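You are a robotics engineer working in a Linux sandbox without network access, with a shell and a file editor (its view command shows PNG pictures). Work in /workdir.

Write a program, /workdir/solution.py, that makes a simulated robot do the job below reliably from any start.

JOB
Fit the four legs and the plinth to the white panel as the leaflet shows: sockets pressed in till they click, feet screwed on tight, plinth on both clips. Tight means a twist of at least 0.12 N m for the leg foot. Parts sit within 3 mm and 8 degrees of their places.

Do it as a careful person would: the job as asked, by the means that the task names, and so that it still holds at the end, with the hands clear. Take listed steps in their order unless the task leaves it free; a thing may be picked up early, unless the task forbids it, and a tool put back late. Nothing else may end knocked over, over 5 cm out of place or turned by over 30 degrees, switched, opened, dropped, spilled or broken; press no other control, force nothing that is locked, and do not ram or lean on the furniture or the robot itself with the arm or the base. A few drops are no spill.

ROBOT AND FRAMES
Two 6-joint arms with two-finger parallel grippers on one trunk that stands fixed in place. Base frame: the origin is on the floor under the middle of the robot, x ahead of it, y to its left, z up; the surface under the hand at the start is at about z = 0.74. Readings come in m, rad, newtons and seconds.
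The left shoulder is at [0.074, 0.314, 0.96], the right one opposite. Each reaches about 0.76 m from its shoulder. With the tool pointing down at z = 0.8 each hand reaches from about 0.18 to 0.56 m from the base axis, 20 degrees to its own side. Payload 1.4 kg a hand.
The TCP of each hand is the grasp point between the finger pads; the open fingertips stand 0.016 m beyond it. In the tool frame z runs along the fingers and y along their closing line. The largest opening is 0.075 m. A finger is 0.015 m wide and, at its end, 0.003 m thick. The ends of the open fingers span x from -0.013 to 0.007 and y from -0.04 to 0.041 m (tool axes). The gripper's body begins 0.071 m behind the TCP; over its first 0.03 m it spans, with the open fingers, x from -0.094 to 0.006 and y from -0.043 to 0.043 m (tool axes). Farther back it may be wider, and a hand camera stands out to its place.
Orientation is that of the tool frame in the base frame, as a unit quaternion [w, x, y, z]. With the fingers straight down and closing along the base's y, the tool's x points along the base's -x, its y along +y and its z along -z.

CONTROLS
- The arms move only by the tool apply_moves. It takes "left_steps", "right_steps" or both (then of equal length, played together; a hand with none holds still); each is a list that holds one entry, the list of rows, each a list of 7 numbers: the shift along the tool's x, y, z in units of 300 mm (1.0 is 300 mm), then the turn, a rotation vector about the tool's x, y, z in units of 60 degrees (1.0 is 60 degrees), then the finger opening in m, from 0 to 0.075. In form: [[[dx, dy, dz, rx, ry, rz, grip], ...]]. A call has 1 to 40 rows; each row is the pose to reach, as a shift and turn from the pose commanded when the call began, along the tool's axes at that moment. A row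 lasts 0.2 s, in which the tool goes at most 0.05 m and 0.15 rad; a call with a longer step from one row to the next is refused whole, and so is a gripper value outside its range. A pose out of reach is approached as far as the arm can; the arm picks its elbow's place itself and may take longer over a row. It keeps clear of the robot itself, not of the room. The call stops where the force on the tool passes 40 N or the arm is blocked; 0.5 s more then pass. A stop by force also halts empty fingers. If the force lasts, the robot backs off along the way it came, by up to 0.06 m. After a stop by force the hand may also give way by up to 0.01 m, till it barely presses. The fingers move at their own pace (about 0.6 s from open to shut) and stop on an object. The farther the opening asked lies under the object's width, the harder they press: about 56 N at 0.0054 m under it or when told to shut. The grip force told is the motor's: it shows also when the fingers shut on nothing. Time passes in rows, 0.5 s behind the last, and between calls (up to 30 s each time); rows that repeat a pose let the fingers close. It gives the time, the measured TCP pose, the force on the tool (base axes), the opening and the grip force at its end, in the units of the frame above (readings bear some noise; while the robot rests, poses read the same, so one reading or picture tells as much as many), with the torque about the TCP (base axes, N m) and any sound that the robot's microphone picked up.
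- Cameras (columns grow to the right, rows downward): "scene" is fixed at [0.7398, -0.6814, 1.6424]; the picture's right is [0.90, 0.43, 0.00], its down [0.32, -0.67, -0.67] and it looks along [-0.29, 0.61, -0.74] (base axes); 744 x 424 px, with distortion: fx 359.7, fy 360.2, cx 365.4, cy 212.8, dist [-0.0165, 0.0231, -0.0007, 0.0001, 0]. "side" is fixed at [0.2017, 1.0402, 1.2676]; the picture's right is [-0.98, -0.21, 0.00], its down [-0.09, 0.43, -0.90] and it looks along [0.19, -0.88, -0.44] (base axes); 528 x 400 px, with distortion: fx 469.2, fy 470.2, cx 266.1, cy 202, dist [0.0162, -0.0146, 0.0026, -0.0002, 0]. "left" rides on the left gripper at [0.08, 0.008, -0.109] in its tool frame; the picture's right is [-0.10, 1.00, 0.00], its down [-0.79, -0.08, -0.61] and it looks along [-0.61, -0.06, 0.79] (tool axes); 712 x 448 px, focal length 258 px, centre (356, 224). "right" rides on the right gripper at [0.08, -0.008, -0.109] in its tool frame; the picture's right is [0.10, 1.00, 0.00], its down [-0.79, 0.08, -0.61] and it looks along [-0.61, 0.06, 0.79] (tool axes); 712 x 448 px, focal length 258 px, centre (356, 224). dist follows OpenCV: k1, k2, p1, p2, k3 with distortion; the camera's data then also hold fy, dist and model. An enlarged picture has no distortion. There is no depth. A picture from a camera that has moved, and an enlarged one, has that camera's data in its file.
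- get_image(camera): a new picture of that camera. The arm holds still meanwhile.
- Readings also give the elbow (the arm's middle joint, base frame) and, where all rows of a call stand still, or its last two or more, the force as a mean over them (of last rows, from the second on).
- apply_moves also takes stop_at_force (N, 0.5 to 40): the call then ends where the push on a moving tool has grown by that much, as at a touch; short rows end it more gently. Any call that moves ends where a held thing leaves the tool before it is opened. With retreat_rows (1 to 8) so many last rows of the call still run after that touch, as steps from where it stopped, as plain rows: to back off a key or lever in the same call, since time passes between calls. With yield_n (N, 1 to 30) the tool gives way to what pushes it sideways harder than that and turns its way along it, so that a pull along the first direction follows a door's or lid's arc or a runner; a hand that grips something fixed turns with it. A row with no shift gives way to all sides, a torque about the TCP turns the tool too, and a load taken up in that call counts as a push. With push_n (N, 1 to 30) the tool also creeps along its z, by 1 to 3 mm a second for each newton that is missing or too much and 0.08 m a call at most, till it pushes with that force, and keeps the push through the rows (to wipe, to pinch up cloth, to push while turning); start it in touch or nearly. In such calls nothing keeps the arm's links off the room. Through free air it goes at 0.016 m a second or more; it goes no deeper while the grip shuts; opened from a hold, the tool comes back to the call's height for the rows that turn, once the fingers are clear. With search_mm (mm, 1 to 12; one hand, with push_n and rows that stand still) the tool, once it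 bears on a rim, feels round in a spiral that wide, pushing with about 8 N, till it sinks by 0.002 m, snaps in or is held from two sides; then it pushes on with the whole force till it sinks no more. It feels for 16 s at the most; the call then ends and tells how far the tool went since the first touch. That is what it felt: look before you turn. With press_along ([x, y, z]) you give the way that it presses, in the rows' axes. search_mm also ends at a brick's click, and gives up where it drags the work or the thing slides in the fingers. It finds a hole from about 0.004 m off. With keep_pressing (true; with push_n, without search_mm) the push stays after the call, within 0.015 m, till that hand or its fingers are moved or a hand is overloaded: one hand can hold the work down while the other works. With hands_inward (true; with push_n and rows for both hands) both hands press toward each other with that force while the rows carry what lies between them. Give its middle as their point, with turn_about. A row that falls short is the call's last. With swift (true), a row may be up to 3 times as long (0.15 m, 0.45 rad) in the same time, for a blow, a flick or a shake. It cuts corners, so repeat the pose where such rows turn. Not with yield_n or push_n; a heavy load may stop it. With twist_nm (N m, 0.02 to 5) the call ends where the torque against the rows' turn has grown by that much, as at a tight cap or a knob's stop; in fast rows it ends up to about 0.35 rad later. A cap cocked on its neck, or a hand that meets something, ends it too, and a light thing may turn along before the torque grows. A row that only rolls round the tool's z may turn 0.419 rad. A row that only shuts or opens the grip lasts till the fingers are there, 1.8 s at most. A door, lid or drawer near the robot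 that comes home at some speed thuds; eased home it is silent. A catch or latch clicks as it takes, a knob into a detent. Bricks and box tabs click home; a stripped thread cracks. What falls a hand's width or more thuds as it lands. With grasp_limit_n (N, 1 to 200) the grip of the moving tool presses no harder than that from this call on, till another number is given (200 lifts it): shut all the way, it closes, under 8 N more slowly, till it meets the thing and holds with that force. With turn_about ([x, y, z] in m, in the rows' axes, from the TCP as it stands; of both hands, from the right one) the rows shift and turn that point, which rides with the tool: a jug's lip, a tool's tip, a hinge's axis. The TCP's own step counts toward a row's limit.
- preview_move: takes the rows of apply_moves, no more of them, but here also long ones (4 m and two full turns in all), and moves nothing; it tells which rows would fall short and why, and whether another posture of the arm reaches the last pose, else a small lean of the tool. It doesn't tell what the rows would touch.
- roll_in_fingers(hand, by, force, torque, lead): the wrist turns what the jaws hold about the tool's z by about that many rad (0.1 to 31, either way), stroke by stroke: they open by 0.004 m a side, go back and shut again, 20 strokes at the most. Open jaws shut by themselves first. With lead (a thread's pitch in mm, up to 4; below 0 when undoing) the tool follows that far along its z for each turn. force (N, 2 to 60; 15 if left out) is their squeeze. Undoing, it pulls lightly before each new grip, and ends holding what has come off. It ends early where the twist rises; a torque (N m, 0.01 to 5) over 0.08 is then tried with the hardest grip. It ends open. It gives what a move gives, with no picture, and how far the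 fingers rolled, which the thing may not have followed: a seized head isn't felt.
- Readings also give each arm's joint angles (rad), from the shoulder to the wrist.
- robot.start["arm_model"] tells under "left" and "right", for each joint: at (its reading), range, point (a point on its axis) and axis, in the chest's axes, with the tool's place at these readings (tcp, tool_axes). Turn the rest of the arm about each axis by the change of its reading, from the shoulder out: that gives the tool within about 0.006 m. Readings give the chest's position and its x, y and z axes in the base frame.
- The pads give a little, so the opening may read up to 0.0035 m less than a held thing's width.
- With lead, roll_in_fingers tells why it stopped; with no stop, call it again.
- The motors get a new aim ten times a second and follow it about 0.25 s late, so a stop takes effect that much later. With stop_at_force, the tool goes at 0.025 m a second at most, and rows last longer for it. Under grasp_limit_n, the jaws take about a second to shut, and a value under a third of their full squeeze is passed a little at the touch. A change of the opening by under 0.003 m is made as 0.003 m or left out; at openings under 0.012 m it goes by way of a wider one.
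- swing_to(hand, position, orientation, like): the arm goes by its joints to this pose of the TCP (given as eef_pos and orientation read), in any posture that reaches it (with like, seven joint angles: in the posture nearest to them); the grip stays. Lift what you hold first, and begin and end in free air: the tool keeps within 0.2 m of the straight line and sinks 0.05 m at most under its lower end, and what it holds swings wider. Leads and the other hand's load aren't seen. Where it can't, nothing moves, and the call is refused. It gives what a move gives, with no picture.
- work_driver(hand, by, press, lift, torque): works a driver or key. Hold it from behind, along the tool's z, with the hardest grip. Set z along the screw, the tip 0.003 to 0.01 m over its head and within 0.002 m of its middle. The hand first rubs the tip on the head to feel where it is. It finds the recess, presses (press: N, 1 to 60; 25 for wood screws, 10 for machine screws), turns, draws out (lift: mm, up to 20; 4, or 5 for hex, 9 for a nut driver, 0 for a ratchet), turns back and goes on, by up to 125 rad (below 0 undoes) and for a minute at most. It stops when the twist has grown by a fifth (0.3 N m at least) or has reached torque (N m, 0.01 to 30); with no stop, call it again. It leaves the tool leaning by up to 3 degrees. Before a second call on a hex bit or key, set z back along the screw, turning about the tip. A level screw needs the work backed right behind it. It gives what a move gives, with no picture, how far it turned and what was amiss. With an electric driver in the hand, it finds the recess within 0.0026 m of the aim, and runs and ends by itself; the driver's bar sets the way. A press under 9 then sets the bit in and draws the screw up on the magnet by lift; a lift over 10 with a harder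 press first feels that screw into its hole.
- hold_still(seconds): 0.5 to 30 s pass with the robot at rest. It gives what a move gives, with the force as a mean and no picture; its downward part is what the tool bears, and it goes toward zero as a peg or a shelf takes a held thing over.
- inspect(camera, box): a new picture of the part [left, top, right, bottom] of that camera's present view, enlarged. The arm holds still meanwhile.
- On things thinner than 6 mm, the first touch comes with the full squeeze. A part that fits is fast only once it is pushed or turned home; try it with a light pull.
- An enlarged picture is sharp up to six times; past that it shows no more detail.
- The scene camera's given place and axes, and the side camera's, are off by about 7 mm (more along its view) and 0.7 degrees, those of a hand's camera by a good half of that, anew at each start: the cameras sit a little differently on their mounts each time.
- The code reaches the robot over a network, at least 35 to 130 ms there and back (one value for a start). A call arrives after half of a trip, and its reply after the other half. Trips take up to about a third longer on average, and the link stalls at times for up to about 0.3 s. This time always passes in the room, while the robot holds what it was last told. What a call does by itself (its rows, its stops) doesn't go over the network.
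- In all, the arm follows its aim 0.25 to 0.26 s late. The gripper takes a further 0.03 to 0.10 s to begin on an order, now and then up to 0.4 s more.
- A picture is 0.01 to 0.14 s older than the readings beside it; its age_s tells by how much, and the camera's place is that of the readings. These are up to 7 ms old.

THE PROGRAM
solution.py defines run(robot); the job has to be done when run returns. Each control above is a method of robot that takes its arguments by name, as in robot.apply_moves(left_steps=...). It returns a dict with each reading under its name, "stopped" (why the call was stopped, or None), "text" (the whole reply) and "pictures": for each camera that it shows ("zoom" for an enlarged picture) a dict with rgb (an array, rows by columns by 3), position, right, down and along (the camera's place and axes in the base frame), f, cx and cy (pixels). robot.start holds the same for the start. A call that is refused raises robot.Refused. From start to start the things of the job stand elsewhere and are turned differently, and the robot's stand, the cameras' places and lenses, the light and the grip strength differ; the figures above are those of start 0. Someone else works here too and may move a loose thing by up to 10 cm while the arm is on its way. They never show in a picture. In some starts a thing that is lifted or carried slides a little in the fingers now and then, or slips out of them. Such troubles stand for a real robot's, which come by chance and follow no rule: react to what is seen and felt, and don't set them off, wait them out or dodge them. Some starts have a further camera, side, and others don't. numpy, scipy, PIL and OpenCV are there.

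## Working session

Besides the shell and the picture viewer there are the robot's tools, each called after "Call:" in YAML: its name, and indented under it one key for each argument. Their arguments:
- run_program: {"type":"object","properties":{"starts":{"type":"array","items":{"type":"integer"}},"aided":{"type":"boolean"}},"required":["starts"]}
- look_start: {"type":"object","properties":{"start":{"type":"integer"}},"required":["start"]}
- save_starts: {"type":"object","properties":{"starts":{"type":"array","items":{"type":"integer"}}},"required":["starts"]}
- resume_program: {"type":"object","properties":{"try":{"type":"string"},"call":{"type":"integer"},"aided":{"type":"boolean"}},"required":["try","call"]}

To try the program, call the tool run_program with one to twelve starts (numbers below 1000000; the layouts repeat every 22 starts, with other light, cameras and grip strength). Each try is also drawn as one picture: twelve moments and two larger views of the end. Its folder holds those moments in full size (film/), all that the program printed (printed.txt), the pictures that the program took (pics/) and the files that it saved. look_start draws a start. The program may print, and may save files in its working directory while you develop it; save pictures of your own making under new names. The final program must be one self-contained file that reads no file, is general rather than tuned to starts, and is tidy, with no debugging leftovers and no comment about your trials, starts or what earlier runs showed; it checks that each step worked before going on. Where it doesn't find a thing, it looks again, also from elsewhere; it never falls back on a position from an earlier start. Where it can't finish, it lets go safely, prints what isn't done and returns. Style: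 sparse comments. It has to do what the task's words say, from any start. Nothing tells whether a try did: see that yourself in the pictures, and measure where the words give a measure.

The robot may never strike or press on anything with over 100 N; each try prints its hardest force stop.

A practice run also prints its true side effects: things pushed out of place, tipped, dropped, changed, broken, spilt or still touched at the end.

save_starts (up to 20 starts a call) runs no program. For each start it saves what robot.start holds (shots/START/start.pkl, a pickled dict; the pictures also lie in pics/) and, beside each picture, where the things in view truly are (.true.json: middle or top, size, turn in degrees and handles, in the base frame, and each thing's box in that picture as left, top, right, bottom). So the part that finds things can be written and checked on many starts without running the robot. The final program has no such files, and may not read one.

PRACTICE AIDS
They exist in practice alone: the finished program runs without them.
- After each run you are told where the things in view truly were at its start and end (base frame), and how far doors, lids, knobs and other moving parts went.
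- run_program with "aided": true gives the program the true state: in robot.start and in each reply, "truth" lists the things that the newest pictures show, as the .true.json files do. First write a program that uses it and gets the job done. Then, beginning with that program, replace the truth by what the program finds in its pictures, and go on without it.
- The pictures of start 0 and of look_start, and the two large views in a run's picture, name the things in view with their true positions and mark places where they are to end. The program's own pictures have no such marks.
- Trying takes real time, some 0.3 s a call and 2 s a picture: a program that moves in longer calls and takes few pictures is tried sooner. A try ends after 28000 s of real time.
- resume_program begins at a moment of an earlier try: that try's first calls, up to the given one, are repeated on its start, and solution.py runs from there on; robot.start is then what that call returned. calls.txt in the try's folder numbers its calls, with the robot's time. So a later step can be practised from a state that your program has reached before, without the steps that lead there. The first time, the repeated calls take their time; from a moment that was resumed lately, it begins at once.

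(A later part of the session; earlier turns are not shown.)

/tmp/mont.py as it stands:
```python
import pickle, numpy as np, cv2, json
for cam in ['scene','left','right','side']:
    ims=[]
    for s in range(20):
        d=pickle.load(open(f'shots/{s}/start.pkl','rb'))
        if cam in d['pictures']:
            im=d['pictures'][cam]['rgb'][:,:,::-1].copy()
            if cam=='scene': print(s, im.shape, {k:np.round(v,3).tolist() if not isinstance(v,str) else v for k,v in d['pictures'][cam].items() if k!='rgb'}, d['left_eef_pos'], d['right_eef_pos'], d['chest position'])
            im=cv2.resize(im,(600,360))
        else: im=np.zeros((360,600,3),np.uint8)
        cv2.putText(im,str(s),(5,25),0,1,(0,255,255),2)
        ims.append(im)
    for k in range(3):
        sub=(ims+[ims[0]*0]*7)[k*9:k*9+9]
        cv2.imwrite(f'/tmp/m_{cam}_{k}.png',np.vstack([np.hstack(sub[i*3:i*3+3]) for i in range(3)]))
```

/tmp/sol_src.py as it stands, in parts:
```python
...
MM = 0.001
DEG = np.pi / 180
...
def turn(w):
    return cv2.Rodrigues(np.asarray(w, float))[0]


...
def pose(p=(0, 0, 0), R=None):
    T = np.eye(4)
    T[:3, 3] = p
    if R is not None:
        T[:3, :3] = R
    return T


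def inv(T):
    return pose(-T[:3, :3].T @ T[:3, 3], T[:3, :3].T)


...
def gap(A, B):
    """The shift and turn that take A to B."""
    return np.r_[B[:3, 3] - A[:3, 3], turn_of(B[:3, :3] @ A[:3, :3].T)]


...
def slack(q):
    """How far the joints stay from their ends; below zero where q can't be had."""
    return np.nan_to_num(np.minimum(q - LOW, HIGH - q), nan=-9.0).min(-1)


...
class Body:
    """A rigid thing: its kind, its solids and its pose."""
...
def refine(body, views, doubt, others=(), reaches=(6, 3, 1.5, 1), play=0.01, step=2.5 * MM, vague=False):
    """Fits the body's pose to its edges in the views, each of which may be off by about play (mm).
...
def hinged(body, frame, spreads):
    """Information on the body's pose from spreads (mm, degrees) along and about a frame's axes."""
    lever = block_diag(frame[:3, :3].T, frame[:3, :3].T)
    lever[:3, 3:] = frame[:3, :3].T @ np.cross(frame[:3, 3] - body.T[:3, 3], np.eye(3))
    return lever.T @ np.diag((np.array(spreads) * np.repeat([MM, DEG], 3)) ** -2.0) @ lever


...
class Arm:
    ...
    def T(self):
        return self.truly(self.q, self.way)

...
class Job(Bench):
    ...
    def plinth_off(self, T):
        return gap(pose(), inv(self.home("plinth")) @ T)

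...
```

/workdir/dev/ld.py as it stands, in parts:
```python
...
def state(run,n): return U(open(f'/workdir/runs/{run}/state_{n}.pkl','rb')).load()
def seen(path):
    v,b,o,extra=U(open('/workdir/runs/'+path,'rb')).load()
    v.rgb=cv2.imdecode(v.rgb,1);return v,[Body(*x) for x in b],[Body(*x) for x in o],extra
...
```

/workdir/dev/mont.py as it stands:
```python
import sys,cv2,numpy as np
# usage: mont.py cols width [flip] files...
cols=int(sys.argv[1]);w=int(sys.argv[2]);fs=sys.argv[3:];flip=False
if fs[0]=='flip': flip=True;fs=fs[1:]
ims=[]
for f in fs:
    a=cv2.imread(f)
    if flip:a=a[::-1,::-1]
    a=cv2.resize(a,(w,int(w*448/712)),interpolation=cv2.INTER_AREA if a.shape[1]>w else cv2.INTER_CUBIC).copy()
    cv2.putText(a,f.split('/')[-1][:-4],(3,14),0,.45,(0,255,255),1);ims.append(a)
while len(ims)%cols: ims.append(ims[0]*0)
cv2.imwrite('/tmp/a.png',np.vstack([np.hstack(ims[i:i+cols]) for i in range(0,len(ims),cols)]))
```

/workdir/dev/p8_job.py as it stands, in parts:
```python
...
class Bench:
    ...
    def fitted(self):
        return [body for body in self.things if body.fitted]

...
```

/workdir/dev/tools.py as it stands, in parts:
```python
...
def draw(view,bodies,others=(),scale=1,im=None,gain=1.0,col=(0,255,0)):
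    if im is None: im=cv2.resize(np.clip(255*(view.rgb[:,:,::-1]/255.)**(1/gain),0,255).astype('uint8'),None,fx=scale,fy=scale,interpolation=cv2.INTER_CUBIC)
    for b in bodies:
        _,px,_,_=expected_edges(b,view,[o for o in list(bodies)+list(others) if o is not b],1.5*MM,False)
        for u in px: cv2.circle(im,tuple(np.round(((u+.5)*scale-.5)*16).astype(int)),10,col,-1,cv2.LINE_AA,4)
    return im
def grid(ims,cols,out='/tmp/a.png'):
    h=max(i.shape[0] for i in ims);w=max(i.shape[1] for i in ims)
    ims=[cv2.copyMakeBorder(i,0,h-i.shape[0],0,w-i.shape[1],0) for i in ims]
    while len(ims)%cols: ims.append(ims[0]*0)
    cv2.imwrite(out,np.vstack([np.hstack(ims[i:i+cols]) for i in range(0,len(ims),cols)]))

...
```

Call:
run_program:
  starts: [5,11,7,3]

```text
start 5: the program ran to its end; ended at 2793 s after 1683 calls; force stops 0; side effects: none; picture: runs/052_start5/film.png
truly, at the start (base frame, m): leg tube middle [0.466, 0.488, 0.803], turned 155.0 degrees; leg tube middle [0.381, 0.408, 0.803], turned 88.0 degrees; leg tube middle [0.603, 0.474, 0.803], turned -64.0 degrees; leg tube middle [0.693, 0.376, 0.803], turned 137.0 degrees; plinth clip middle [0.63, 0.273, 0.748], turned 175.0 degrees; plinth clip middle [0.589, 0.198, 0.748], turned -83.0 degrees; plinth board middle [0.569, -0.392, 0.82], turned 177.0 degrees; leg socket middle [0.309, 0.26, 0.76], turned -55.0 degrees; leg socket middle [0.362, 0.535, 0.76], turned 48.0 degrees; leg socket middle [0.501, 0.316, 0.767], turned -98.0 degrees; leg socket middle [0.489, 0.229, 0.767], turned -98.0 degrees; leg foot middle [0.318, -0.242, 0.762], turned 106.0 degrees; leg foot middle [0.337, -0.335, 0.762], turned 110.0 degrees; leg foot middle [0.673, -0.22, 0.762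], turned -31.0 degrees; leg foot middle [0.519, -0.309, 0.768], turned -89.0 degrees; end unit floor middle [0.46, 0.0, 0.749], turned -90.0 degrees
truly, at the end (base frame, m): leg tube middle [0.515, 0.109, 0.825], turned 36.0 degrees; leg tube middle [0.472, -0.087, 0.825], turned -82.0 degrees; leg tube middle [0.316, -0.053, 0.825], turned 136.0 degrees; leg tube middle [0.359, 0.143, 0.825], turned 3.0 degrees; plinth clip middle [0.521, 0.107, 0.796], turned -102.0 degrees; plinth clip middle [0.475, -0.093, 0.796], turned -151.0 degrees; plinth board middle [0.533, 0.004, 0.83], turned -103.0 degrees; leg socket middle [0.472, -0.087, 0.767], turned -108.0 degrees; leg socket middle [0.316, -0.053, 0.767], turned -47.0 degrees; leg socket middle [0.359, 0.143, 0.767], turned -41.0 degrees; leg socket middle [0.515, 0.109, 0.767], turned -122.0 degrees; leg foot middle [0.515, 0.109, 0.886], turned 64.0 degrees; leg foot middle [0.472, -0.087, 0.886], turned 36.0 degrees; leg foot middle [0.359, 0.143, 0.886], turned -56.0 degrees; leg foot middle [0.316, -0.053, 0.886], turned -102.0 degrees; socket block middle [0.451, 0.278, 0.749], turned -98.0 degrees
fit foot (near right leg): the fingers missed the foot
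fit foot (near left leg): the fingers don't get round the foot
fit foot (near left leg): the place for the foot is not to be seen
fit plinth: the plinth is not to be seen
fit plinth: the panel is not to be seen
fit plinth: the plinth is not to be seen
fit plinth: the plinth finds no free way
All steps are done.

start 11: the program ran to its end; ended at 3060 s after 2102 calls; force stops 0; side effects: none; picture: runs/052_start11/film.png
truly, at the start (base frame, m): leg tube middle [0.321, 0.497, 0.803], turned 113.0 degrees; leg tube middle [0.426, 0.529, 0.803], turned 22.0 degrees; leg tube middle [0.496, 0.455, 0.803], turned -108.0 degrees; leg tube middle [0.5, 0.543, 0.803], turned 109.0 degrees; plinth clip middle [0.627, 0.538, 0.748], turned -78.0 degrees; plinth clip middle [0.602, 0.323, 0.748], turned -90.0 degrees; plinth board middle [0.496, -0.395, 0.82], turned -177.0 degrees; leg socket middle [0.309, 0.419, 0.76], turned -173.0 degrees; leg socket middle [0.31, 0.283, 0.761], turned -74.0 degrees; leg socket middle [0.628, 0.404, 0.76], turned 170.0 degrees; leg socket middle [0.518, 0.275, 0.76], turned -70.0 degrees; leg foot middle [0.682, -0.125, 0.762], turned 4.0 degrees; leg foot middle [0.337, -0.166, 0.762], turned 55.0 degrees; leg foot middle [0.52, -0.167, 0.768], turned -90.0 degrees; leg foot middle [0.335, -0.301, 0.762], turned -166.0 degrees; plinth rest middle [0.497, -0.399, 0.757], turned -87.0 degrees
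truly, at the end (base frame, m): leg tube middle [0.502, 0.145, 0.825], turned -28.0 degrees; leg tube middle [0.312, -0.027, 0.825], turned -150.0 degrees; leg tube middle [0.47, -0.052, 0.825], turned 96.0 degrees; leg tube middle [0.344, 0.17, 0.825], turned -28.0 degrees; plinth clip middle [0.509, 0.145, 0.796], turned -95.0 degrees; plinth clip middle [0.476, -0.052, 0.796], turned -95.0 degrees; plinth board middle [0.525, 0.044, 0.83], turned -100.0 degrees; leg socket middle [0.312, -0.027, 0.768], turned -114.0 degrees; leg socket middle [0.343, 0.17, 0.767], turned -94.0 degrees; leg socket middle [0.47, -0.052, 0.768], turned 109.0 degrees; leg socket middle [0.502, 0.145, 0.767], turned -103.0 degrees; leg foot middle [0.344, 0.17, 0.886], turned -44.0 degrees; leg foot middle [0.502, 0.145, 0.886], turned -76.0 degrees; leg foot middle [0.312, -0.027, 0.886], turned -163.0 degrees; leg foot middle [0.47, -0.052, 0.886], turned 149.0 degrees; socket block middle [0.409, 0.325, 0.749], turned -90.0 degrees
fit foot (far right leg): the fingers missed the foot
fit foot (far right leg): the foot is not where it was
fit foot (far left leg): the place for the foot is not to be seen
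fit plinth: the plinth doesn't stand in its place
fit plinth: the plinth doesn't stand in its place
fit plinth: the plinth doesn't stand in its place
fit plinth: the panel is not to be seen
fit plinth: the plinth doesn't stand in its place
fit plinth: the panel is not to be seen
fit plinth: the plinth doesn't stand in its place
Not done: fit plinth

start 7: the program ran to its end; ended at 1911 s after 1156 calls; force stops 0; side effects: none; picture: runs/052_start7/film.png
truly, at the start (base frame, m): leg tube middle [0.523, 0.49, 0.803], turned 117.0 degrees; leg tube middle [0.282, 0.463, 0.803], turned 171.0 degrees; leg tube middle [0.48, 0.258, 0.803], turned -69.0 degrees; leg tube middle [0.425, 0.568, 0.803], turned 99.0 degrees; plinth clip middle [0.358, 0.481, 0.748], turned 58.0 degrees; plinth clip middle [0.546, 0.256, 0.748], turned 9.0 degrees; plinth board middle [0.441, -0.384, 0.82], turned 178.0 degrees; leg socket middle [0.523, 0.374, 0.76], turned -136.0 degrees; leg socket middle [0.225, 0.318, 0.76], turned 91.0 degrees; leg socket middle [0.406, 0.385, 0.767], turned -94.0 degrees; leg socket middle [0.401, 0.297, 0.767], turned -94.0 degrees; leg foot middle [0.266, -0.171, 0.762], turned 172.0 degrees; leg foot middle [0.291, -0.272, 0.762], turned 35.0 degrees; leg foot middle [0.465, -0.184, 0.768], turned -91.0 degrees; leg foot middle [0.596, -0.102, 0.762], turned 14.0 degrees; plinth rest middle [0.441, -0.388, 0.757], turned -92.0 degrees
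truly, at the end (base frame, m): leg tube middle [0.423, -0.054, 0.825], turned -35.0 degrees; leg tube middle [0.264, -0.029, 0.825], turned 7.0 degrees; leg tube middle [0.453, 0.144, 0.825], turned -179.0 degrees; leg tube middle [0.295, 0.168, 0.825], turned -34.0 degrees; plinth clip middle [0.429, -0.054, 0.796], turned -96.0 degrees; plinth clip middle [0.459, 0.144, 0.796], turned -96.0 degrees; plinth board middle [0.476, 0.041, 0.83], turned -98.0 degrees; leg socket middle [0.423, -0.054, 0.767], turned 164.0 degrees; leg socket middle [0.265, -0.03, 0.768], turned 62.0 degrees; leg socket middle [0.453, 0.144, 0.767], turned -134.0 degrees; leg socket middle [0.295, 0.168, 0.768], turned -175.0 degrees; leg foot middle [0.453, 0.144, 0.886], turned 123.0 degrees; leg foot middle [0.295, 0.168, 0.886], turned -35.0 degrees; leg foot middle [0.263, -0.029, 0.886], turned -147.0 degrees; leg foot middle [0.423, -0.054, 0.886], turned -72.0 degrees; plinth rest middle [0.441, -0.388, 0.757], turned -92.0 degrees
All steps are done.

start 3: the program ran to its end; ended at 123 s after 83 calls; force stops 0; side effects: lg tube2 is still touched; picture: runs/052_start3/film.png
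truly, at the start (base frame, m): leg tube middle [0.367, 0.498, 0.803], turned 76.0 degrees; leg tube middle [0.538, 0.553, 0.803], turned -91.0 degrees; leg tube middle [0.558, 0.332, 0.803], turned 159.0 degrees; leg tube middle [0.435, 0.505, 0.803], turned -42.0 degrees; plinth clip middle [0.622, 0.422, 0.748], turned 1.0 degrees; plinth clip middle [0.537, 0.405, 0.748], turned -128.0 degrees; plinth board middle [0.495, -0.309, 0.82], turned 175.0 degrees; leg socket middle [0.293, 0.571, 0.76], turned 16.0 degrees; leg socket middle [0.299, 0.324, 0.761], turned 38.0 degrees; leg socket middle [0.444, 0.414, 0.767], turned -90.0 degrees; leg socket middle [0.3, 0.408, 0.761], turned 172.0 degrees; leg foot middle [0.338, -0.126, 0.762], turned -115.0 degrees; leg foot middle [0.547, -0.414, 0.762], turned -106.0 degrees; leg foot middle [0.337, -0.213, 0.762], turned -71.0 degrees; leg foot middle [0.636, -0.115, 0.762], turned -154.0 degrees; end unit floor middle [0.46, 0.1, 0.749], turned -90.0 degrees
truly, at the end (base frame, m): leg tube middle [0.367, 0.498, 0.803], turned 76.0 degrees; leg tube middle [0.538, 0.553, 0.803], turned -91.0 degrees; leg tube middle [0.556, 0.332, 0.829], turned 159.0 degrees; leg tube middle [0.435, 0.505, 0.803], turned -42.0 degrees; plinth clip middle [0.622, 0.422, 0.748], turned 1.0 degrees; plinth clip middle [0.537, 0.405, 0.748], turned -128.0 degrees; plinth board middle [0.495, -0.309, 0.82], turned 175.0 degrees; leg socket middle [0.293, 0.571, 0.76], turned 16.0 degrees; leg socket middle [0.299, 0.324, 0.761], turned 38.0 degrees; leg socket middle [0.444, 0.414, 0.767], turned -90.0 degrees; leg socket middle [0.3, 0.408, 0.761], turned 172.0 degrees; leg foot middle [0.338, -0.126, 0.762], turned -115.0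 degrees; leg foot middle [0.547, -0.414, 0.762], turned -106.0 degrees; leg foot middle [0.337, -0.213, 0.762], turned -71.0 degrees; leg foot middle [0.636, -0.115, 0.762], turned -154.0 degrees; socket block middle [0.4, 0.37, 0.749], turned -90.0 degrees
obot))
         ~~~~^^^^^^^^^^^^^^^
  File "solution.py", line 2443, in run2
    T=B.turned(arm,poses,(0.035,))
  File "solution.py", line 1645, in turned
    raise Trouble(f"the {arm.held.kind} can't be brought there as it is held")
<run_path>.Trouble: the tube can't be brought there as it is held
```

```bash
cd /workdir; ls runs/052_start5 | grep -v -E '^v[0-9]|^state'; ls runs/052_start5/*fault.jpg; dev/L 052_start5 | awk '/##### fit_plinth/{f=1} f' | cut -c1-200 | grep -v -E '^  \[v|anchor' | head -150
```

```text
calls.txt
film
film.png
log.txt
pics
printed.txt
solution.py
runs/052_start5/v084_fault.jpg
runs/052_start5/v092_fault.jpg
runs/052_start5/v097_fault.jpg
runs/052_start5/v123_fault.jpg
runs/052_start5/v124_fault.jpg
runs/052_start5/v132_fault.jpg
runs/052_start5/v137_fault.jpg
##### fit_plinth None t2050 t2041
draw -inf -> 2.02 ('left', (-95, -100), array([-0.06 ,  0.035,  0.   ]), array([-0.0413,  0.014 ,  0.    ,  0.    ,  0.    , -0.2022]))
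route -0.0124 0.0176 3
sight leg 0.85 149 [ 1.1 -0.6  2.  -9.3  1.6 -0. ]
grasp miss [ 0.5 -0.3  1.1  0.5 -0.8 -5.1] open 0.067
  width 0.0329 0.034
  drawn 1.5 [-47.514   36.6951   0.9659] [ 5.  -4.9 -1.3]
  drawn 2.2 [-48.8631  36.1543   0.8165] [ 3.  -1.  -1.1]
  drawn 2.9000000000000004 [-49.4561  36.3749   0.586 ] [ 4.8  0.4 -0.2]
  drawn 3.6000000000000005 [-49.3748  37.081    0.7325] [ 2.4 -1.5 -1.3]
  drawn 4.300000000000001 [-50.4029  38.4501   0.2619] [ 2.1 -3.4 -0.4]
  drawn 5.000000000000001 [-51.8499  38.1388   0.2971] [1.1 2.9 0.5]
  drawn 5.700000000000001 [-55.2705  39.3987   0.5803] [ 2.7 -1.1  0.7]
route -0.0100 0.0154 10
panel 1.00 450 [ 2.   3.2 -0.1  0.2  0.3 16.3]
draw 1.01 -> 2.34 ('right', (-95, 100), array([0.01, 0.01, 0.  ]), array([-0.0294,  0.0284,  0.    ,  0.    ,  0.    , -0.229 ]))
sight leg 0.87 153 [ 1.1  1.3 -0.2 11.4 -2.5  0. ]
grasp miss [-0.3  1.1  0.2  3.9  0.4 -2.8] open 0.066
  width 0.0329 0.034
  drawn 1.5 [ 7.5767  6.8858 -0.5126] [-4.3 -8.   5. ]
panel 1.00 425 [ 0.9 -1.7  0.2 -0.5  1.8  1.5]
draw 2.30 -> 2.70 None
measure clip 0.85 199 [  1.1   0.1  -0.8   2.    6.4 -27.3]
clip off -0.9746138253745992
measure clip 0.88 205 [ 0.3 -1.  -0.2  1.3  6.9 23.3]
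clip off -0.22995986927985104
== checkpoint 1210 drawn
plinth grasp right 4 2.5567253715172873 1.9409515819060423
relook plinth 0.99 91 [ 1.3 -0.7 -2.  -9.5 -1.6  4.6]
grasp miss [-0.7 -2.5 -0.8  2.3 -1.2  2.6] open 0.048
  width 0.0158 0.016
weigh 6.22 [  1.1 -10.6   2.4 -14.3  -8.4  -1.5] [ 1. -1. -1.  1. -1.  1.] [ -0.   -6.   -4.4 -11.4   2.5  -0.9]
weigh 6.64 [ -8.8  -7.4  12.7 -10.1  -7.5  -0.5] [ 1. -1. -1.  1.  1.  1.] [ -0.   -6.1  -4.6 -12.    2.7  -1. ]
carry 0.0099900225700221
weigh 6.01 [  2.5 -41.4  73.1 -72.2 -29.7  11.5] [ 1.  1. -1.  1.  1.  1.] [ 0.  -6.4 -3.5 -3.1 11.  -2.6]
hang [-3.9  4.8  9.3 24.1  6.6  0.2]
weigh 3.44 [  1.7  22.2 -17.    4.5 -35.8  11.1] [ 1. -1.  1. -1.  1.  1.] [ 0.  -6.5 -3.7 -4.8 10.7 -2.1]
hang [-8.6 -2.6 -5.4 -6.9 33.  -0.3]
weigh 4.15 [  1.6 -21.8  29.2 -40.9  -5.1   1.5] [ 1.  1. -1.  1. -1.  1.] [ 0.  -6.4 -3.6 -3.5 10.3 -2.3]
hang [-7.7 -1.3 -5.1  0.7 25.9  0.8]
weigh 4.09 [  2.4  -0.8 -14.9  -7.3  -8.9   2.1] [ 1. -1.  1. -1. -1.  1.] [ 0.  -6.4 -3.6 -3.8 10.4 -2.2]
measure plinth 0.33 263 [-10.8  -2.6  -1.8 -14.6 109.  -12.7]
!!!!! the plinth is not to be seen
== checkpoint 1236 fault
  stand [-0.8  5.7 17.8] [-0. -0. -2.]
  stand [-2.7 -0.9  8.2] [-0.0809 -0.6    -2.    ]
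  stand [-2.5 -0.   5.5] [ 0.487  -0.5329 -2.    ]
  stand [-0.1  1.5  4. ] [ 0.9686 -0.6385 -2.    ]
  stand [2.3 0.9 4.1] [ 0.9193 -0.9297 -2.    ]
  stand [-0.3  2.   1.3] [ 0.4237 -1.0048 -2.    ]
  stand [2.3 0.3 1.1] [ 0.3983 -1.4135 -2.    ]
  stand [1.  0.2 1.1] [-0.0601 -1.376  -2.    ]
  stood [0.2 0.4 1.6]
panel 0.48 317 [ 0.1  0.2  0.1 -0.4  0.6  0.2]
panel 0.47 304 [-10.3   2.4   0.1  -1.1   2.3   2.1]
panel 0.47 304 [-10.3   2.4   0.1  -1.1   2.4   2.1]
panel 0.28 159 [-64.8  14.7   0.3  -0.1   0.7   0.3]
!!!!! the panel is not to be seen
== checkpoint 1299 fault
panel 0.56 342 [-0.4 -0.4 -0.4  1.7  3.3 -0.1]
leaflet 0.9107027
stock [] [ 0.5515 -0.0079  0.8277]
== checkpoint 1344 stock
##### fit_plinth None t2298 t2324
plinth grasp right 4 1.9543587057972962 1.9543587057972962
relook plinth 1.00 84 [  0.7   0.6   1.9   9.1 -12.3  28.2]
grasp miss [-0.8 -2.3  0.3  1.4  1.6 -3.7] open 0.048
  width 0.0158 0.016
measure plinth 0.78 625 [-3.8  0.9  0.4 13.1 -7.  -2.4]
plinth off [11.7356 -7.6256  1.721 ] [ 0.5493 -0.1226  0.3007]
weigh 6.21 [  2.8 -53.   36.9 -12.5  -4.    9.8] [ 1.  1. -1.  1. -1. -1.] [ 0.  -6.4 -3.5 -3.  10.5 -2.5]
weigh 5.87 [  1.7   0.6  33.5 -44.7  -5.6  18.4] [ 1. -1. -1.  1. -1. -1.] [ 0.  -6.3 -3.5 -3.6 10.4 -2.3]
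carry 0.009490519652079282
weigh 4.23 [  2.6 -43.8  84.7 -89.3 -39.8  15.2] [ 1.  1. -1.  1.  1. -1.] [ 0.  -6.3 -3.3 -2.  11.  -2.9]
hang [-9.4 -4.1  1.1 -3.5 28.  -5.3]
weigh 4.02 [  3.7  15.4 -20.6 -19.4  -5.2   5. ] [ 1. -1.  1. -1. -1.  1.] [ 0.  -6.4 -3.4 -3.  10.3 -2.5]
hang [ 0.9 -1.7 -0.7  0.9 -2.  -4.3]
measure plinth 0.25 206 [-12.8   3.    3.8  15.3  64.9   1.8]
!!!!! the plinth is not to be seen
== checkpoint 1377 fault
  stand [29.8 24.3 61. ] [-0. -0. -2.]
  stand [-6.5  0.4  2.2] [-0.6 -0.6 -2. ]
  stand [-2.   2.4  5.1] [ 0.     -0.9479 -2.    ]
  stand [-1.8 -2.7  1.2] [ 0.2791 -1.4988 -2.    ]
  stand [-0.1 -0.1  2.6] [ 0.7552 -1.0508 -2.    ]
  stood [-1.2 -0.6  2. ]
panel 0.50 327 [ 0.2 -0.1 -0.7  0.3  5.4 -0. ]
leaflet 0.93044865
stock [] [ 0.548  -0.0015  0.8298]
== checkpoint 1434 stock
##### fit_plinth None t2429 t2457
plinth grasp right 4 1.9476625497097884 1.9476625497097884
relook plinth 0.89 85 [-1.1  0.5 -0.8  8.9 29.9  2.9]
grasp miss [ 0.9 -2.3  1.3  0.   2.1  0.2] open 0.048
  width 0.0158 0.016
measure plinth 0.78 640 [ -3.3   1.8   1.3   2.8 -14.4  -3.6]
plinth off [ 9.3307 -2.4327  2.0383] [0.4906 0.4326 0.4557]
weigh 5.71 [  4.6 -55.5  17.   -8.9 -16.5   9.3] [ 1.  1. -1.  1.  1. -1.] [ 0.  -6.3 -3.4 -1.9 11.2 -3. ]
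weigh 4.44 [  3.7  28.  -28.9   1.  -13.8   5.1] [ 1. -1. -1.  1.  1.  1.] [ 0.  -6.4 -3.5 -3.6 10.9 -2.4]
carry -inf
!!!!! the plinth finds no free way
== checkpoint 1455 fault
  stand [-7.2  8.8 19.9] [-0. -0. -2.]
  stand [-5.4 11.5 17.2] [ 0.6 -0.6 -2. ]
  stand [-4.7 10.6 16.5] [ 1.1583 -1.2    -2.    ]
  stand [-3.  10.8 17. ] [ 1.6285 -1.8    -2.    ]
  stand [-1.8 10.7 17. ] [ 1.7429 -2.4    -2.    ]
  stand [-0.7  9.6 16.5] [ 1.6306 -3.     -2.    ]
  stand [-0.5  8.9 16.7] [ 1.3569 -3.6    -2.    ]
  stand [-1.   8.3 16.6] [ 1.0793 -4.2    -2.    ]
  stood [-4.7 10.6 17.6]
panel 0.50 327 [ 0.5  0.3 -0.  -0.9 -1.8  1. ]
leaflet 0.92201495
stock [] [0.5444 0.0026 0.8308]
== checkpoint 1515 stock
##### fit_plinth None t2555 t2584
plinth grasp right 5 0.6655479546042288 0.6655479546042288
relook plinth 0.98 97 [ 0.7  4.  -1.2  4.7 11.8  7. ]
grasp miss [ 0.8  0.3  0.5 -0.8 -0.2  2.5] open 0.041
  width 0.0158 0.016
measure plinth 0.76 597 [-1.4 -2.9  2.3  9.3 -9.7 -2.8]
plinth off [5.0322 1.4209 2.38  ] [ 0.6335 -0.0879  2.0957]
weigh 6.46 [ -0.5 -50.5  22.8 -15.9   0.1   7. ] [ 1.  1. -1.  1. -1. -1.] [ 0.  -6.4 -3.7 -4.6 12.3 -2.5]
weigh 6.39 [ -0.3 -15.1  28.7 -19.   -5.7  13.3] [ 1. -1. -1.  1. -1. -1.] [ 0.  -6.4 -3.8 -5.1 12.4 -2.4]
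carry 0.009989172437256139
weigh 4.00 [ -1.7  49.8 -21.2   4.1 -23.2  16.4] [-1. -1.  1. -1. -1. -1.] [ 0.  -6.5 -3.9 -5.7 12.3 -2.4]
hang [-12.2  -2.7  -4.4  -7.1  44.5  -6.5]
weigh 4.33 [  0.6  -6.7   6.4 -37.1  -3.1  24.2] [-1.  1. -1.  1. -1. -1.] [ 0.  -6.4 -3.7 -4.3 12.1 -2.7]
hang [-10.3  -2.4  -2.8  -4.4  33.5  -6.6]
weigh 4.36 [  0.7   6.6 -13.  -18.2  -1.9  23.7] [-1. -1.  1. -1. -1. -1.] [ 0.  -6.4 -3.7 -4.6 12.  -2.6]
hang [-7.8 -1.7 -3.1 -4.1 29.8 -5.9]
weigh 4.57 [  0.6  -6.1   3.4 -21.3  -1.9  22.4] [-1.  1. -1. -1. -1. -1.] [ 0.  -6.4 -3.8 -4.8 12.  -2.5]
measure plinth 0.82 686 [-3.2 -3.1 -2.7 -2.5  5.7 -2.8]
plinth off [ 8.3113 -7.0544 28.1361] [-0.7998  1.9087 -0.4992]
== checkpoint 1546 hover
hang [ -4.   -6.6 -13.7 -13.1  25.6  -9.5]
weigh 5.60 [  6.4 -16.9 -11.6   0.3   6.7   2. ] [ 1. -1.  1. -1. -1. -1.] [ 0.  -6.3 -3.7 -4.7 11.4 -2.7]
hang [-2.6 -2.4 -7.2 -3.5 21.9 -6.4]
weigh 6.46 [  2.9 -18.7  11.1 -31.3  -2.1   6.8] [ 1. -1. -1.  1.  1. -1.] [ 0.  -6.4 -3.8 -5.  11.6 -2.6]
hang [-3.  -1.  -4.4  1.5 20.  -8.2]
weigh 5.34 [  2.1  -9.5   1.8  -3.1 -22.4  22.5] [ 1. -1.  1. -1.  1. -1.] [ 0.  -6.4 -3.8 -5.2 11.6 -2.6]
  trimmed [-1.6  2.6 32.5] [0.6645 1.2412 0.2578]
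  lowered [-3.2  3.4 23.8] [-6.8 -1.7 -3. ]
  borne [-2.8  3.3 23.7] [ 1.4 -0.4  0.8]
hang [-7.8 -0.3 -4.6  0.2 36.4  2.2]
weigh 6.19 [  2.2 -45.8  32.5 -40.1 -12.8   3.8] [ 1.  1. -1.  1. -1.  1.] [ 0.  -6.3 -3.7 -4.6 11.9 -2.8]
hang [-6.1  1.  -4.6  3.8 25.8  4.3]
weigh 6.11 [  1.  -16.1  13.4 -18.5 -13.2   1.9] [ 1. -1.  1. -1. -1.  1.] [ 0.  -6.4 -3.8 -4.9 11.8 -2.7]
hang [-7.6  0.4 -5.   2.9 28.4  2.3]
weigh 5.99 [  0.9 -10.3   2.3 -14.4 -12.1   4.5] [ 1. -1.  1. -1. -1.  1.] [ 0.  -6.3 -3.8 -4.8 11.8 -2.7]
```

```bash
cd /workdir; dev/L 052_start5 | awk '/== checkpoint 1546/{f=1} f' | cut -c1-200 | grep -v -E 'anchor|weigh|hang' | head -70; ls runs/052_start5/v1[12]*.jpg | tr '\n' ' '; python3 dev/mont.py 3 700 runs/052_start5/v11[89]*.jpg runs/052_start5/v12[012]*.jpg runs/052_start5/v129*.jpg  runs/052_start5/v13[01]*.jpg
```

```text
== checkpoint 1546 hover
  trimmed [-1.6  2.6 32.5] [0.6645 1.2412 0.2578]
  lowered [-3.2  3.4 23.8] [-6.8 -1.7 -3. ]
  borne [-2.8  3.3 23.7] [ 1.4 -0.4  0.8]
  trimmed [-2.8  5.7 31.9] [0.8112 1.305  0.3411]
  lowered [-2.9  7.5 23.6] [9.9 0.7 0. ]
  borne [-2.7  7.9 22.7] [ 3.1  0.6 -0.4]
  trimmed [ 1.3 -2.  27.1] [ 0.1176  0.9652 -0.0073]
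  lowered [-1.8 -1.7 21.3] [-10.3  -2.6  -2.8]
  borne [-1.8 -1.  20. ] [4.9 1.6 1.1]
measure clip 0.69 171 [ -1.    0.   -0.4   7.1   0.2 -84.5]
  [v145]
  [v146]
clip off -5.816640494814129
measure clip 0.90 208 [ -1.    0.1  -0.2   5.3   2.1 -10.2]
  [v147]
  [v148]
clip off -0.8123574818174755
measure plinth 0.83 662 [ -0.5  -2.6  -3.  -21.9   4.4   4.9]
  [v149]
  [v150]
  [v151]
plinth off [ 9.2691 -7.8379 26.9065] [-2.1134  1.6435 -0.0805]
== checkpoint 1612 hover
  trimmed [-3.5 -0.8 31.3] [-0.1104  1.4552  0.0941]
  lowered [-1.8 -1.1 21.3] [-2.  -0.5 -1.1]
  borne [-0.8  0.3 19.7] [8.5 1.2 1. ]
  trimmed [-2.6  2.9 42. ] [1.7003 1.2933 0.3361]
  lowered [-6.  -0.1 20.7] [ 3.5  0.6 -0.7]
  borne [-5.7  0.9 19.4] [-0.3 -0.8 -1. ]
  trimmed [-3.8 -2.6 27. ] [-0.2715  1.8582 -0.2023]
  lowered [-4.7 -2.9 21.8] [-0.2 -1.4 -2.1]
  borne [-6.  -6.8 14. ] [10.5  1.8 -2. ]
measure plinth 0.82 579 [ 2.7  3.2  1.9  2.5 -2.  -3.5]
  [v152]
  [v153]
  [v154]
plinth off [-4.1108 -3.0276 15.8465] [-1.2168  2.8213 -0.87  ]
  stand [-0.1 -0.2 -0.7] [-0. -0. -2.]
  stood [-0.5 -0.5 -0.7]
measure plinth 0.77 636 [  1.2   1.5   2.4   5.8 -16.8   0.6]
  [v155]
  [v156]
  [v157]
plinth off [0.4125 1.2034 1.6772] [ 0.5124 -0.3082 -0.2972]
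== checkpoint 1676 fit_plinth
runs/052_start5/v110_leg.jpg runs/052_start5/v111_leg.jpg runs/052_start5/v112_leg.jpg runs/052_start5/v113_leg.jpg runs/052_start5/v114_leg.jpg runs/052_start5/v115_measure.jpg runs/052_start5/v116_measure.jpg runs/052_start5/v117_measure.jpg runs/052_start5/v118_measure.jpg runs/052_start5/v119_relook.jpg runs/052_start5/v120_measure.jpg runs/052_start5/v121_measure.jpg runs/052_start5/v122_measure.jpg runs/052_start5/v123_fault.jpg runs/052_start5/v124_fault.jpg runs/052_start5/v125_relook.jpg runs/052_start5/v126_measure.jpg runs/052_start5/v127_measure.jpg runs/052_start5/v128_measure.jpg runs/052_start5/v129_measure.jpg 
```

View /tmp/a.png

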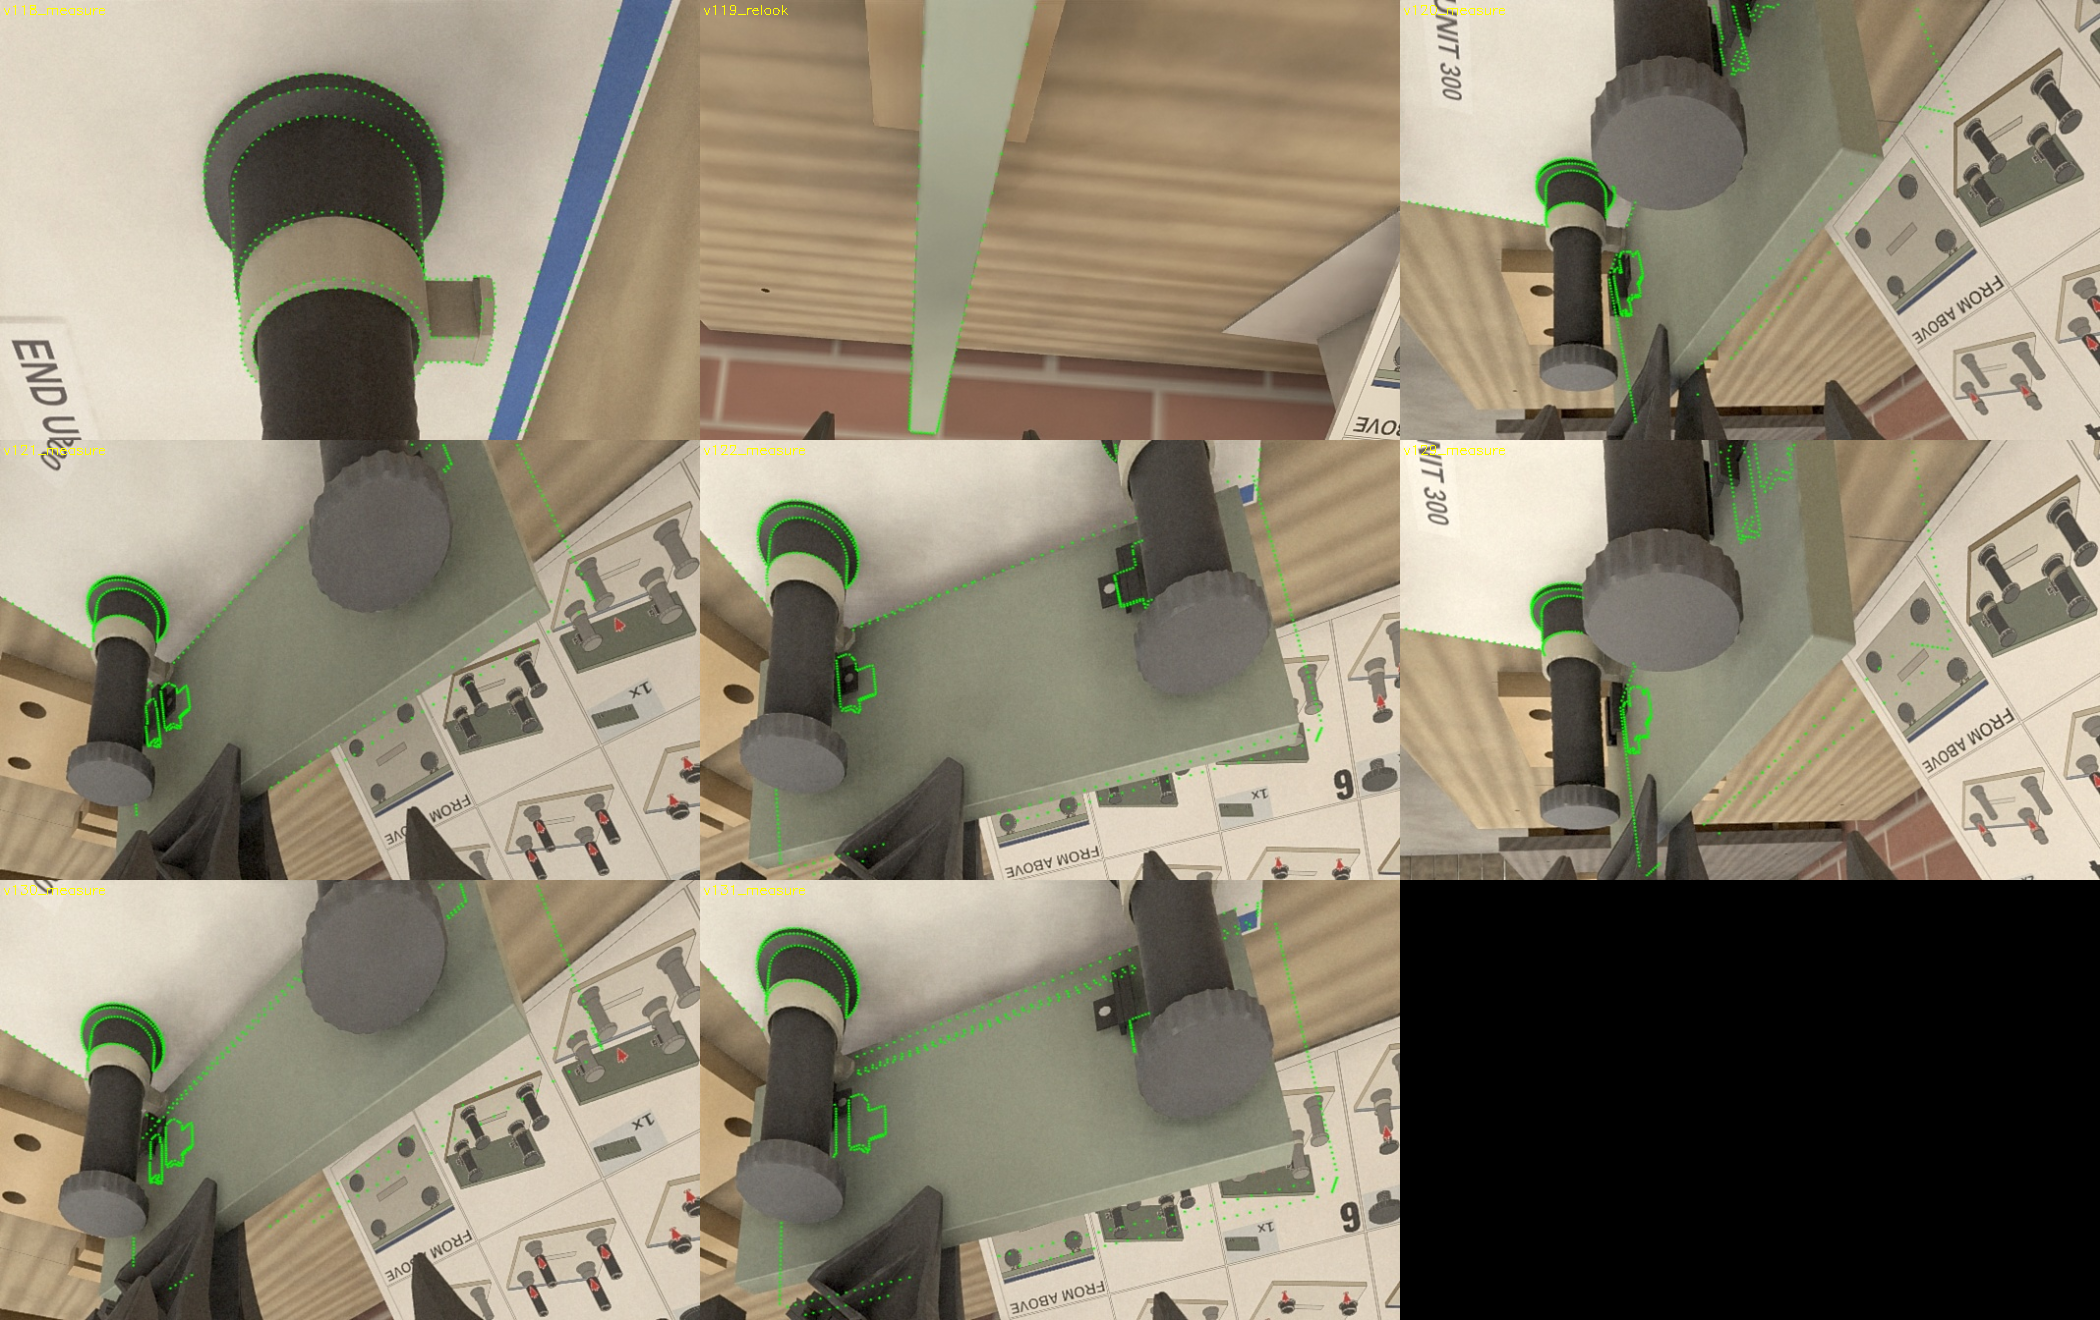

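```bash
cd /workdir/dev; cat > /tmp/x6.py <<'EOF'
exec(open('ld.py').read())
def log(*a): pass
ims=[]
for n,ids in ((1236,(120,121,122)),(1377,(129,130,131))):
    B=state('052_start5',n)[0];arm=B.arms[1]
    S=[seen('052_start5/v%d_measure.pkl'%i) for i in ids];views=[s[0] for s in S];others=B.fitted()+[B.panel]
    T0=arm.T@arm.hold;print('q',arm.q,'slack',slack(arm.q),'off',B.plinth_off(T0)*1e3)
    res=[]
    for dx,dy,dz,r in itertools.product((0,-12),(0,-15,15),(0,-15),(0,-5,5)):
        b=Body('plinth',T0@pose([dx*MM,dy*MM,dz*MM],turn(X*r*DEG)))
        f,c,_=refine(b,views,hinged(b,b.T,[8,8,8,4,3,3]),others,(14,10,7,5,3,1.5,1),0.2,step=4*MM,vague=True)
        res.append((f,c,(dx,dy,dz,r),gap(pose(),inv(T0)@b.T)*1e3,b))
    res.sort(key=lambda r:-r[0])
    for r in res[:5]+res[8:30:5]: print('%.2f'%r[0],r[1],r[2],r[3].round(1))
    print(sum(r[0]>0.65 for r in res),len(res))
    ims+=[draw(v,[res[0][4]],others) for v in views]
grid(ims,3)
EOF
time python3 /tmp/x6.py
```

```text
q [ 0.3462  1.0435 -0.9454 -0.4547  0.6897  0.8387] slack 0.22464391316100696 off [10.7618 -2.8992 28.8696 -4.9411 25.454   0.824 ]
0.82 511 (-12, -15, 0, 5) [-10.1 -12.8  -2.   -2.1  -8.7  -4.3]
0.81 506 (-12, 0, 0, 5) [-10.1 -12.8  -2.   -2.   -8.7  -4.2]
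0.81 505 (-12, -15, 0, 0) [-10.1 -12.8  -2.   -2.   -8.7  -4.2]
0.81 506 (0, -15, -15, 0) [-10.1 -12.8  -2.1  -2.1  -8.6  -4.3]
0.81 503 (-12, -15, 0, -5) [-10.1 -12.8  -2.   -2.1  -8.7  -4.3]
0.48 276 (0, -15, -15, 5) [ -6.1 -11.2  -8.5  34.4  -3.2   6.8]
0.39 248 (-12, -15, -15, 0) [ -7.1 -13.   -8.4 -11.9 -93.6  -0.1]
0.37 220 (0, 0, -15, 0) [ -1.   -7.3 -19.  -39.8  49.5 -33. ]
0.36 203 (0, 0, -15, 5) [ -4.8  -7.2 -11.8  39.8  30.   -8.1]
0.34 196 (-12, 0, -15, 5) [-10.9  -6.7  -9.5  56.1  10.3 -10.9]
5 36
q [ 0.3456  1.123  -1.1194 -0.3701  0.6715  0.8475] slack 0.05055826378497463 off [19.2514 -1.4847 33.3065  1.3013 -1.7817 -4.3006]
0.72 449 (-12, -15, -15, 0) [-20.4 -16.3  -7.1   6.1 -15.5  -1. ]
0.49 316 (-12, 0, -15, 0) [-19.2   1.4  -8.    9.8 -16.3   2.6]
0.46 292 (-12, 15, -15, 0) [-20.1  17.3  -6.9  12.7 -18.    4.3]
0.46 267 (-12, -15, 0, 0) [-23.5 -16.9  -0.5   4.6  76.3   1.8]
0.45 239 (-12, -15, 0, 5) [-23.1 -12.4   2.1  96.5  45.8  -2.5]
0.36 209 (-12, 0, -15, 5) [-16.9  -6.8 -15.7  45.2  72.9 -29.9]
0.33 196 (-12, 0, -15, -5) [-19.8  -0.6 -13.3 -77.8  50.2 -15.6]
0.31 191 (0, 15, -15, 5) [-15.4  13.1 -14.4  59.5 109.4 -12.6]
0.30 175 (0, -15, 0, 5) [-10.6 -14.    4.4  94.4  42.8  22.9]
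0.27 151 (-12, 15, -15, -5) [ -20.8   13.2  -13.9 -105.4   64.6  -24.1]
1 36
real	0m17.085s
user	0m16.669s
sys	0m0.159s
```

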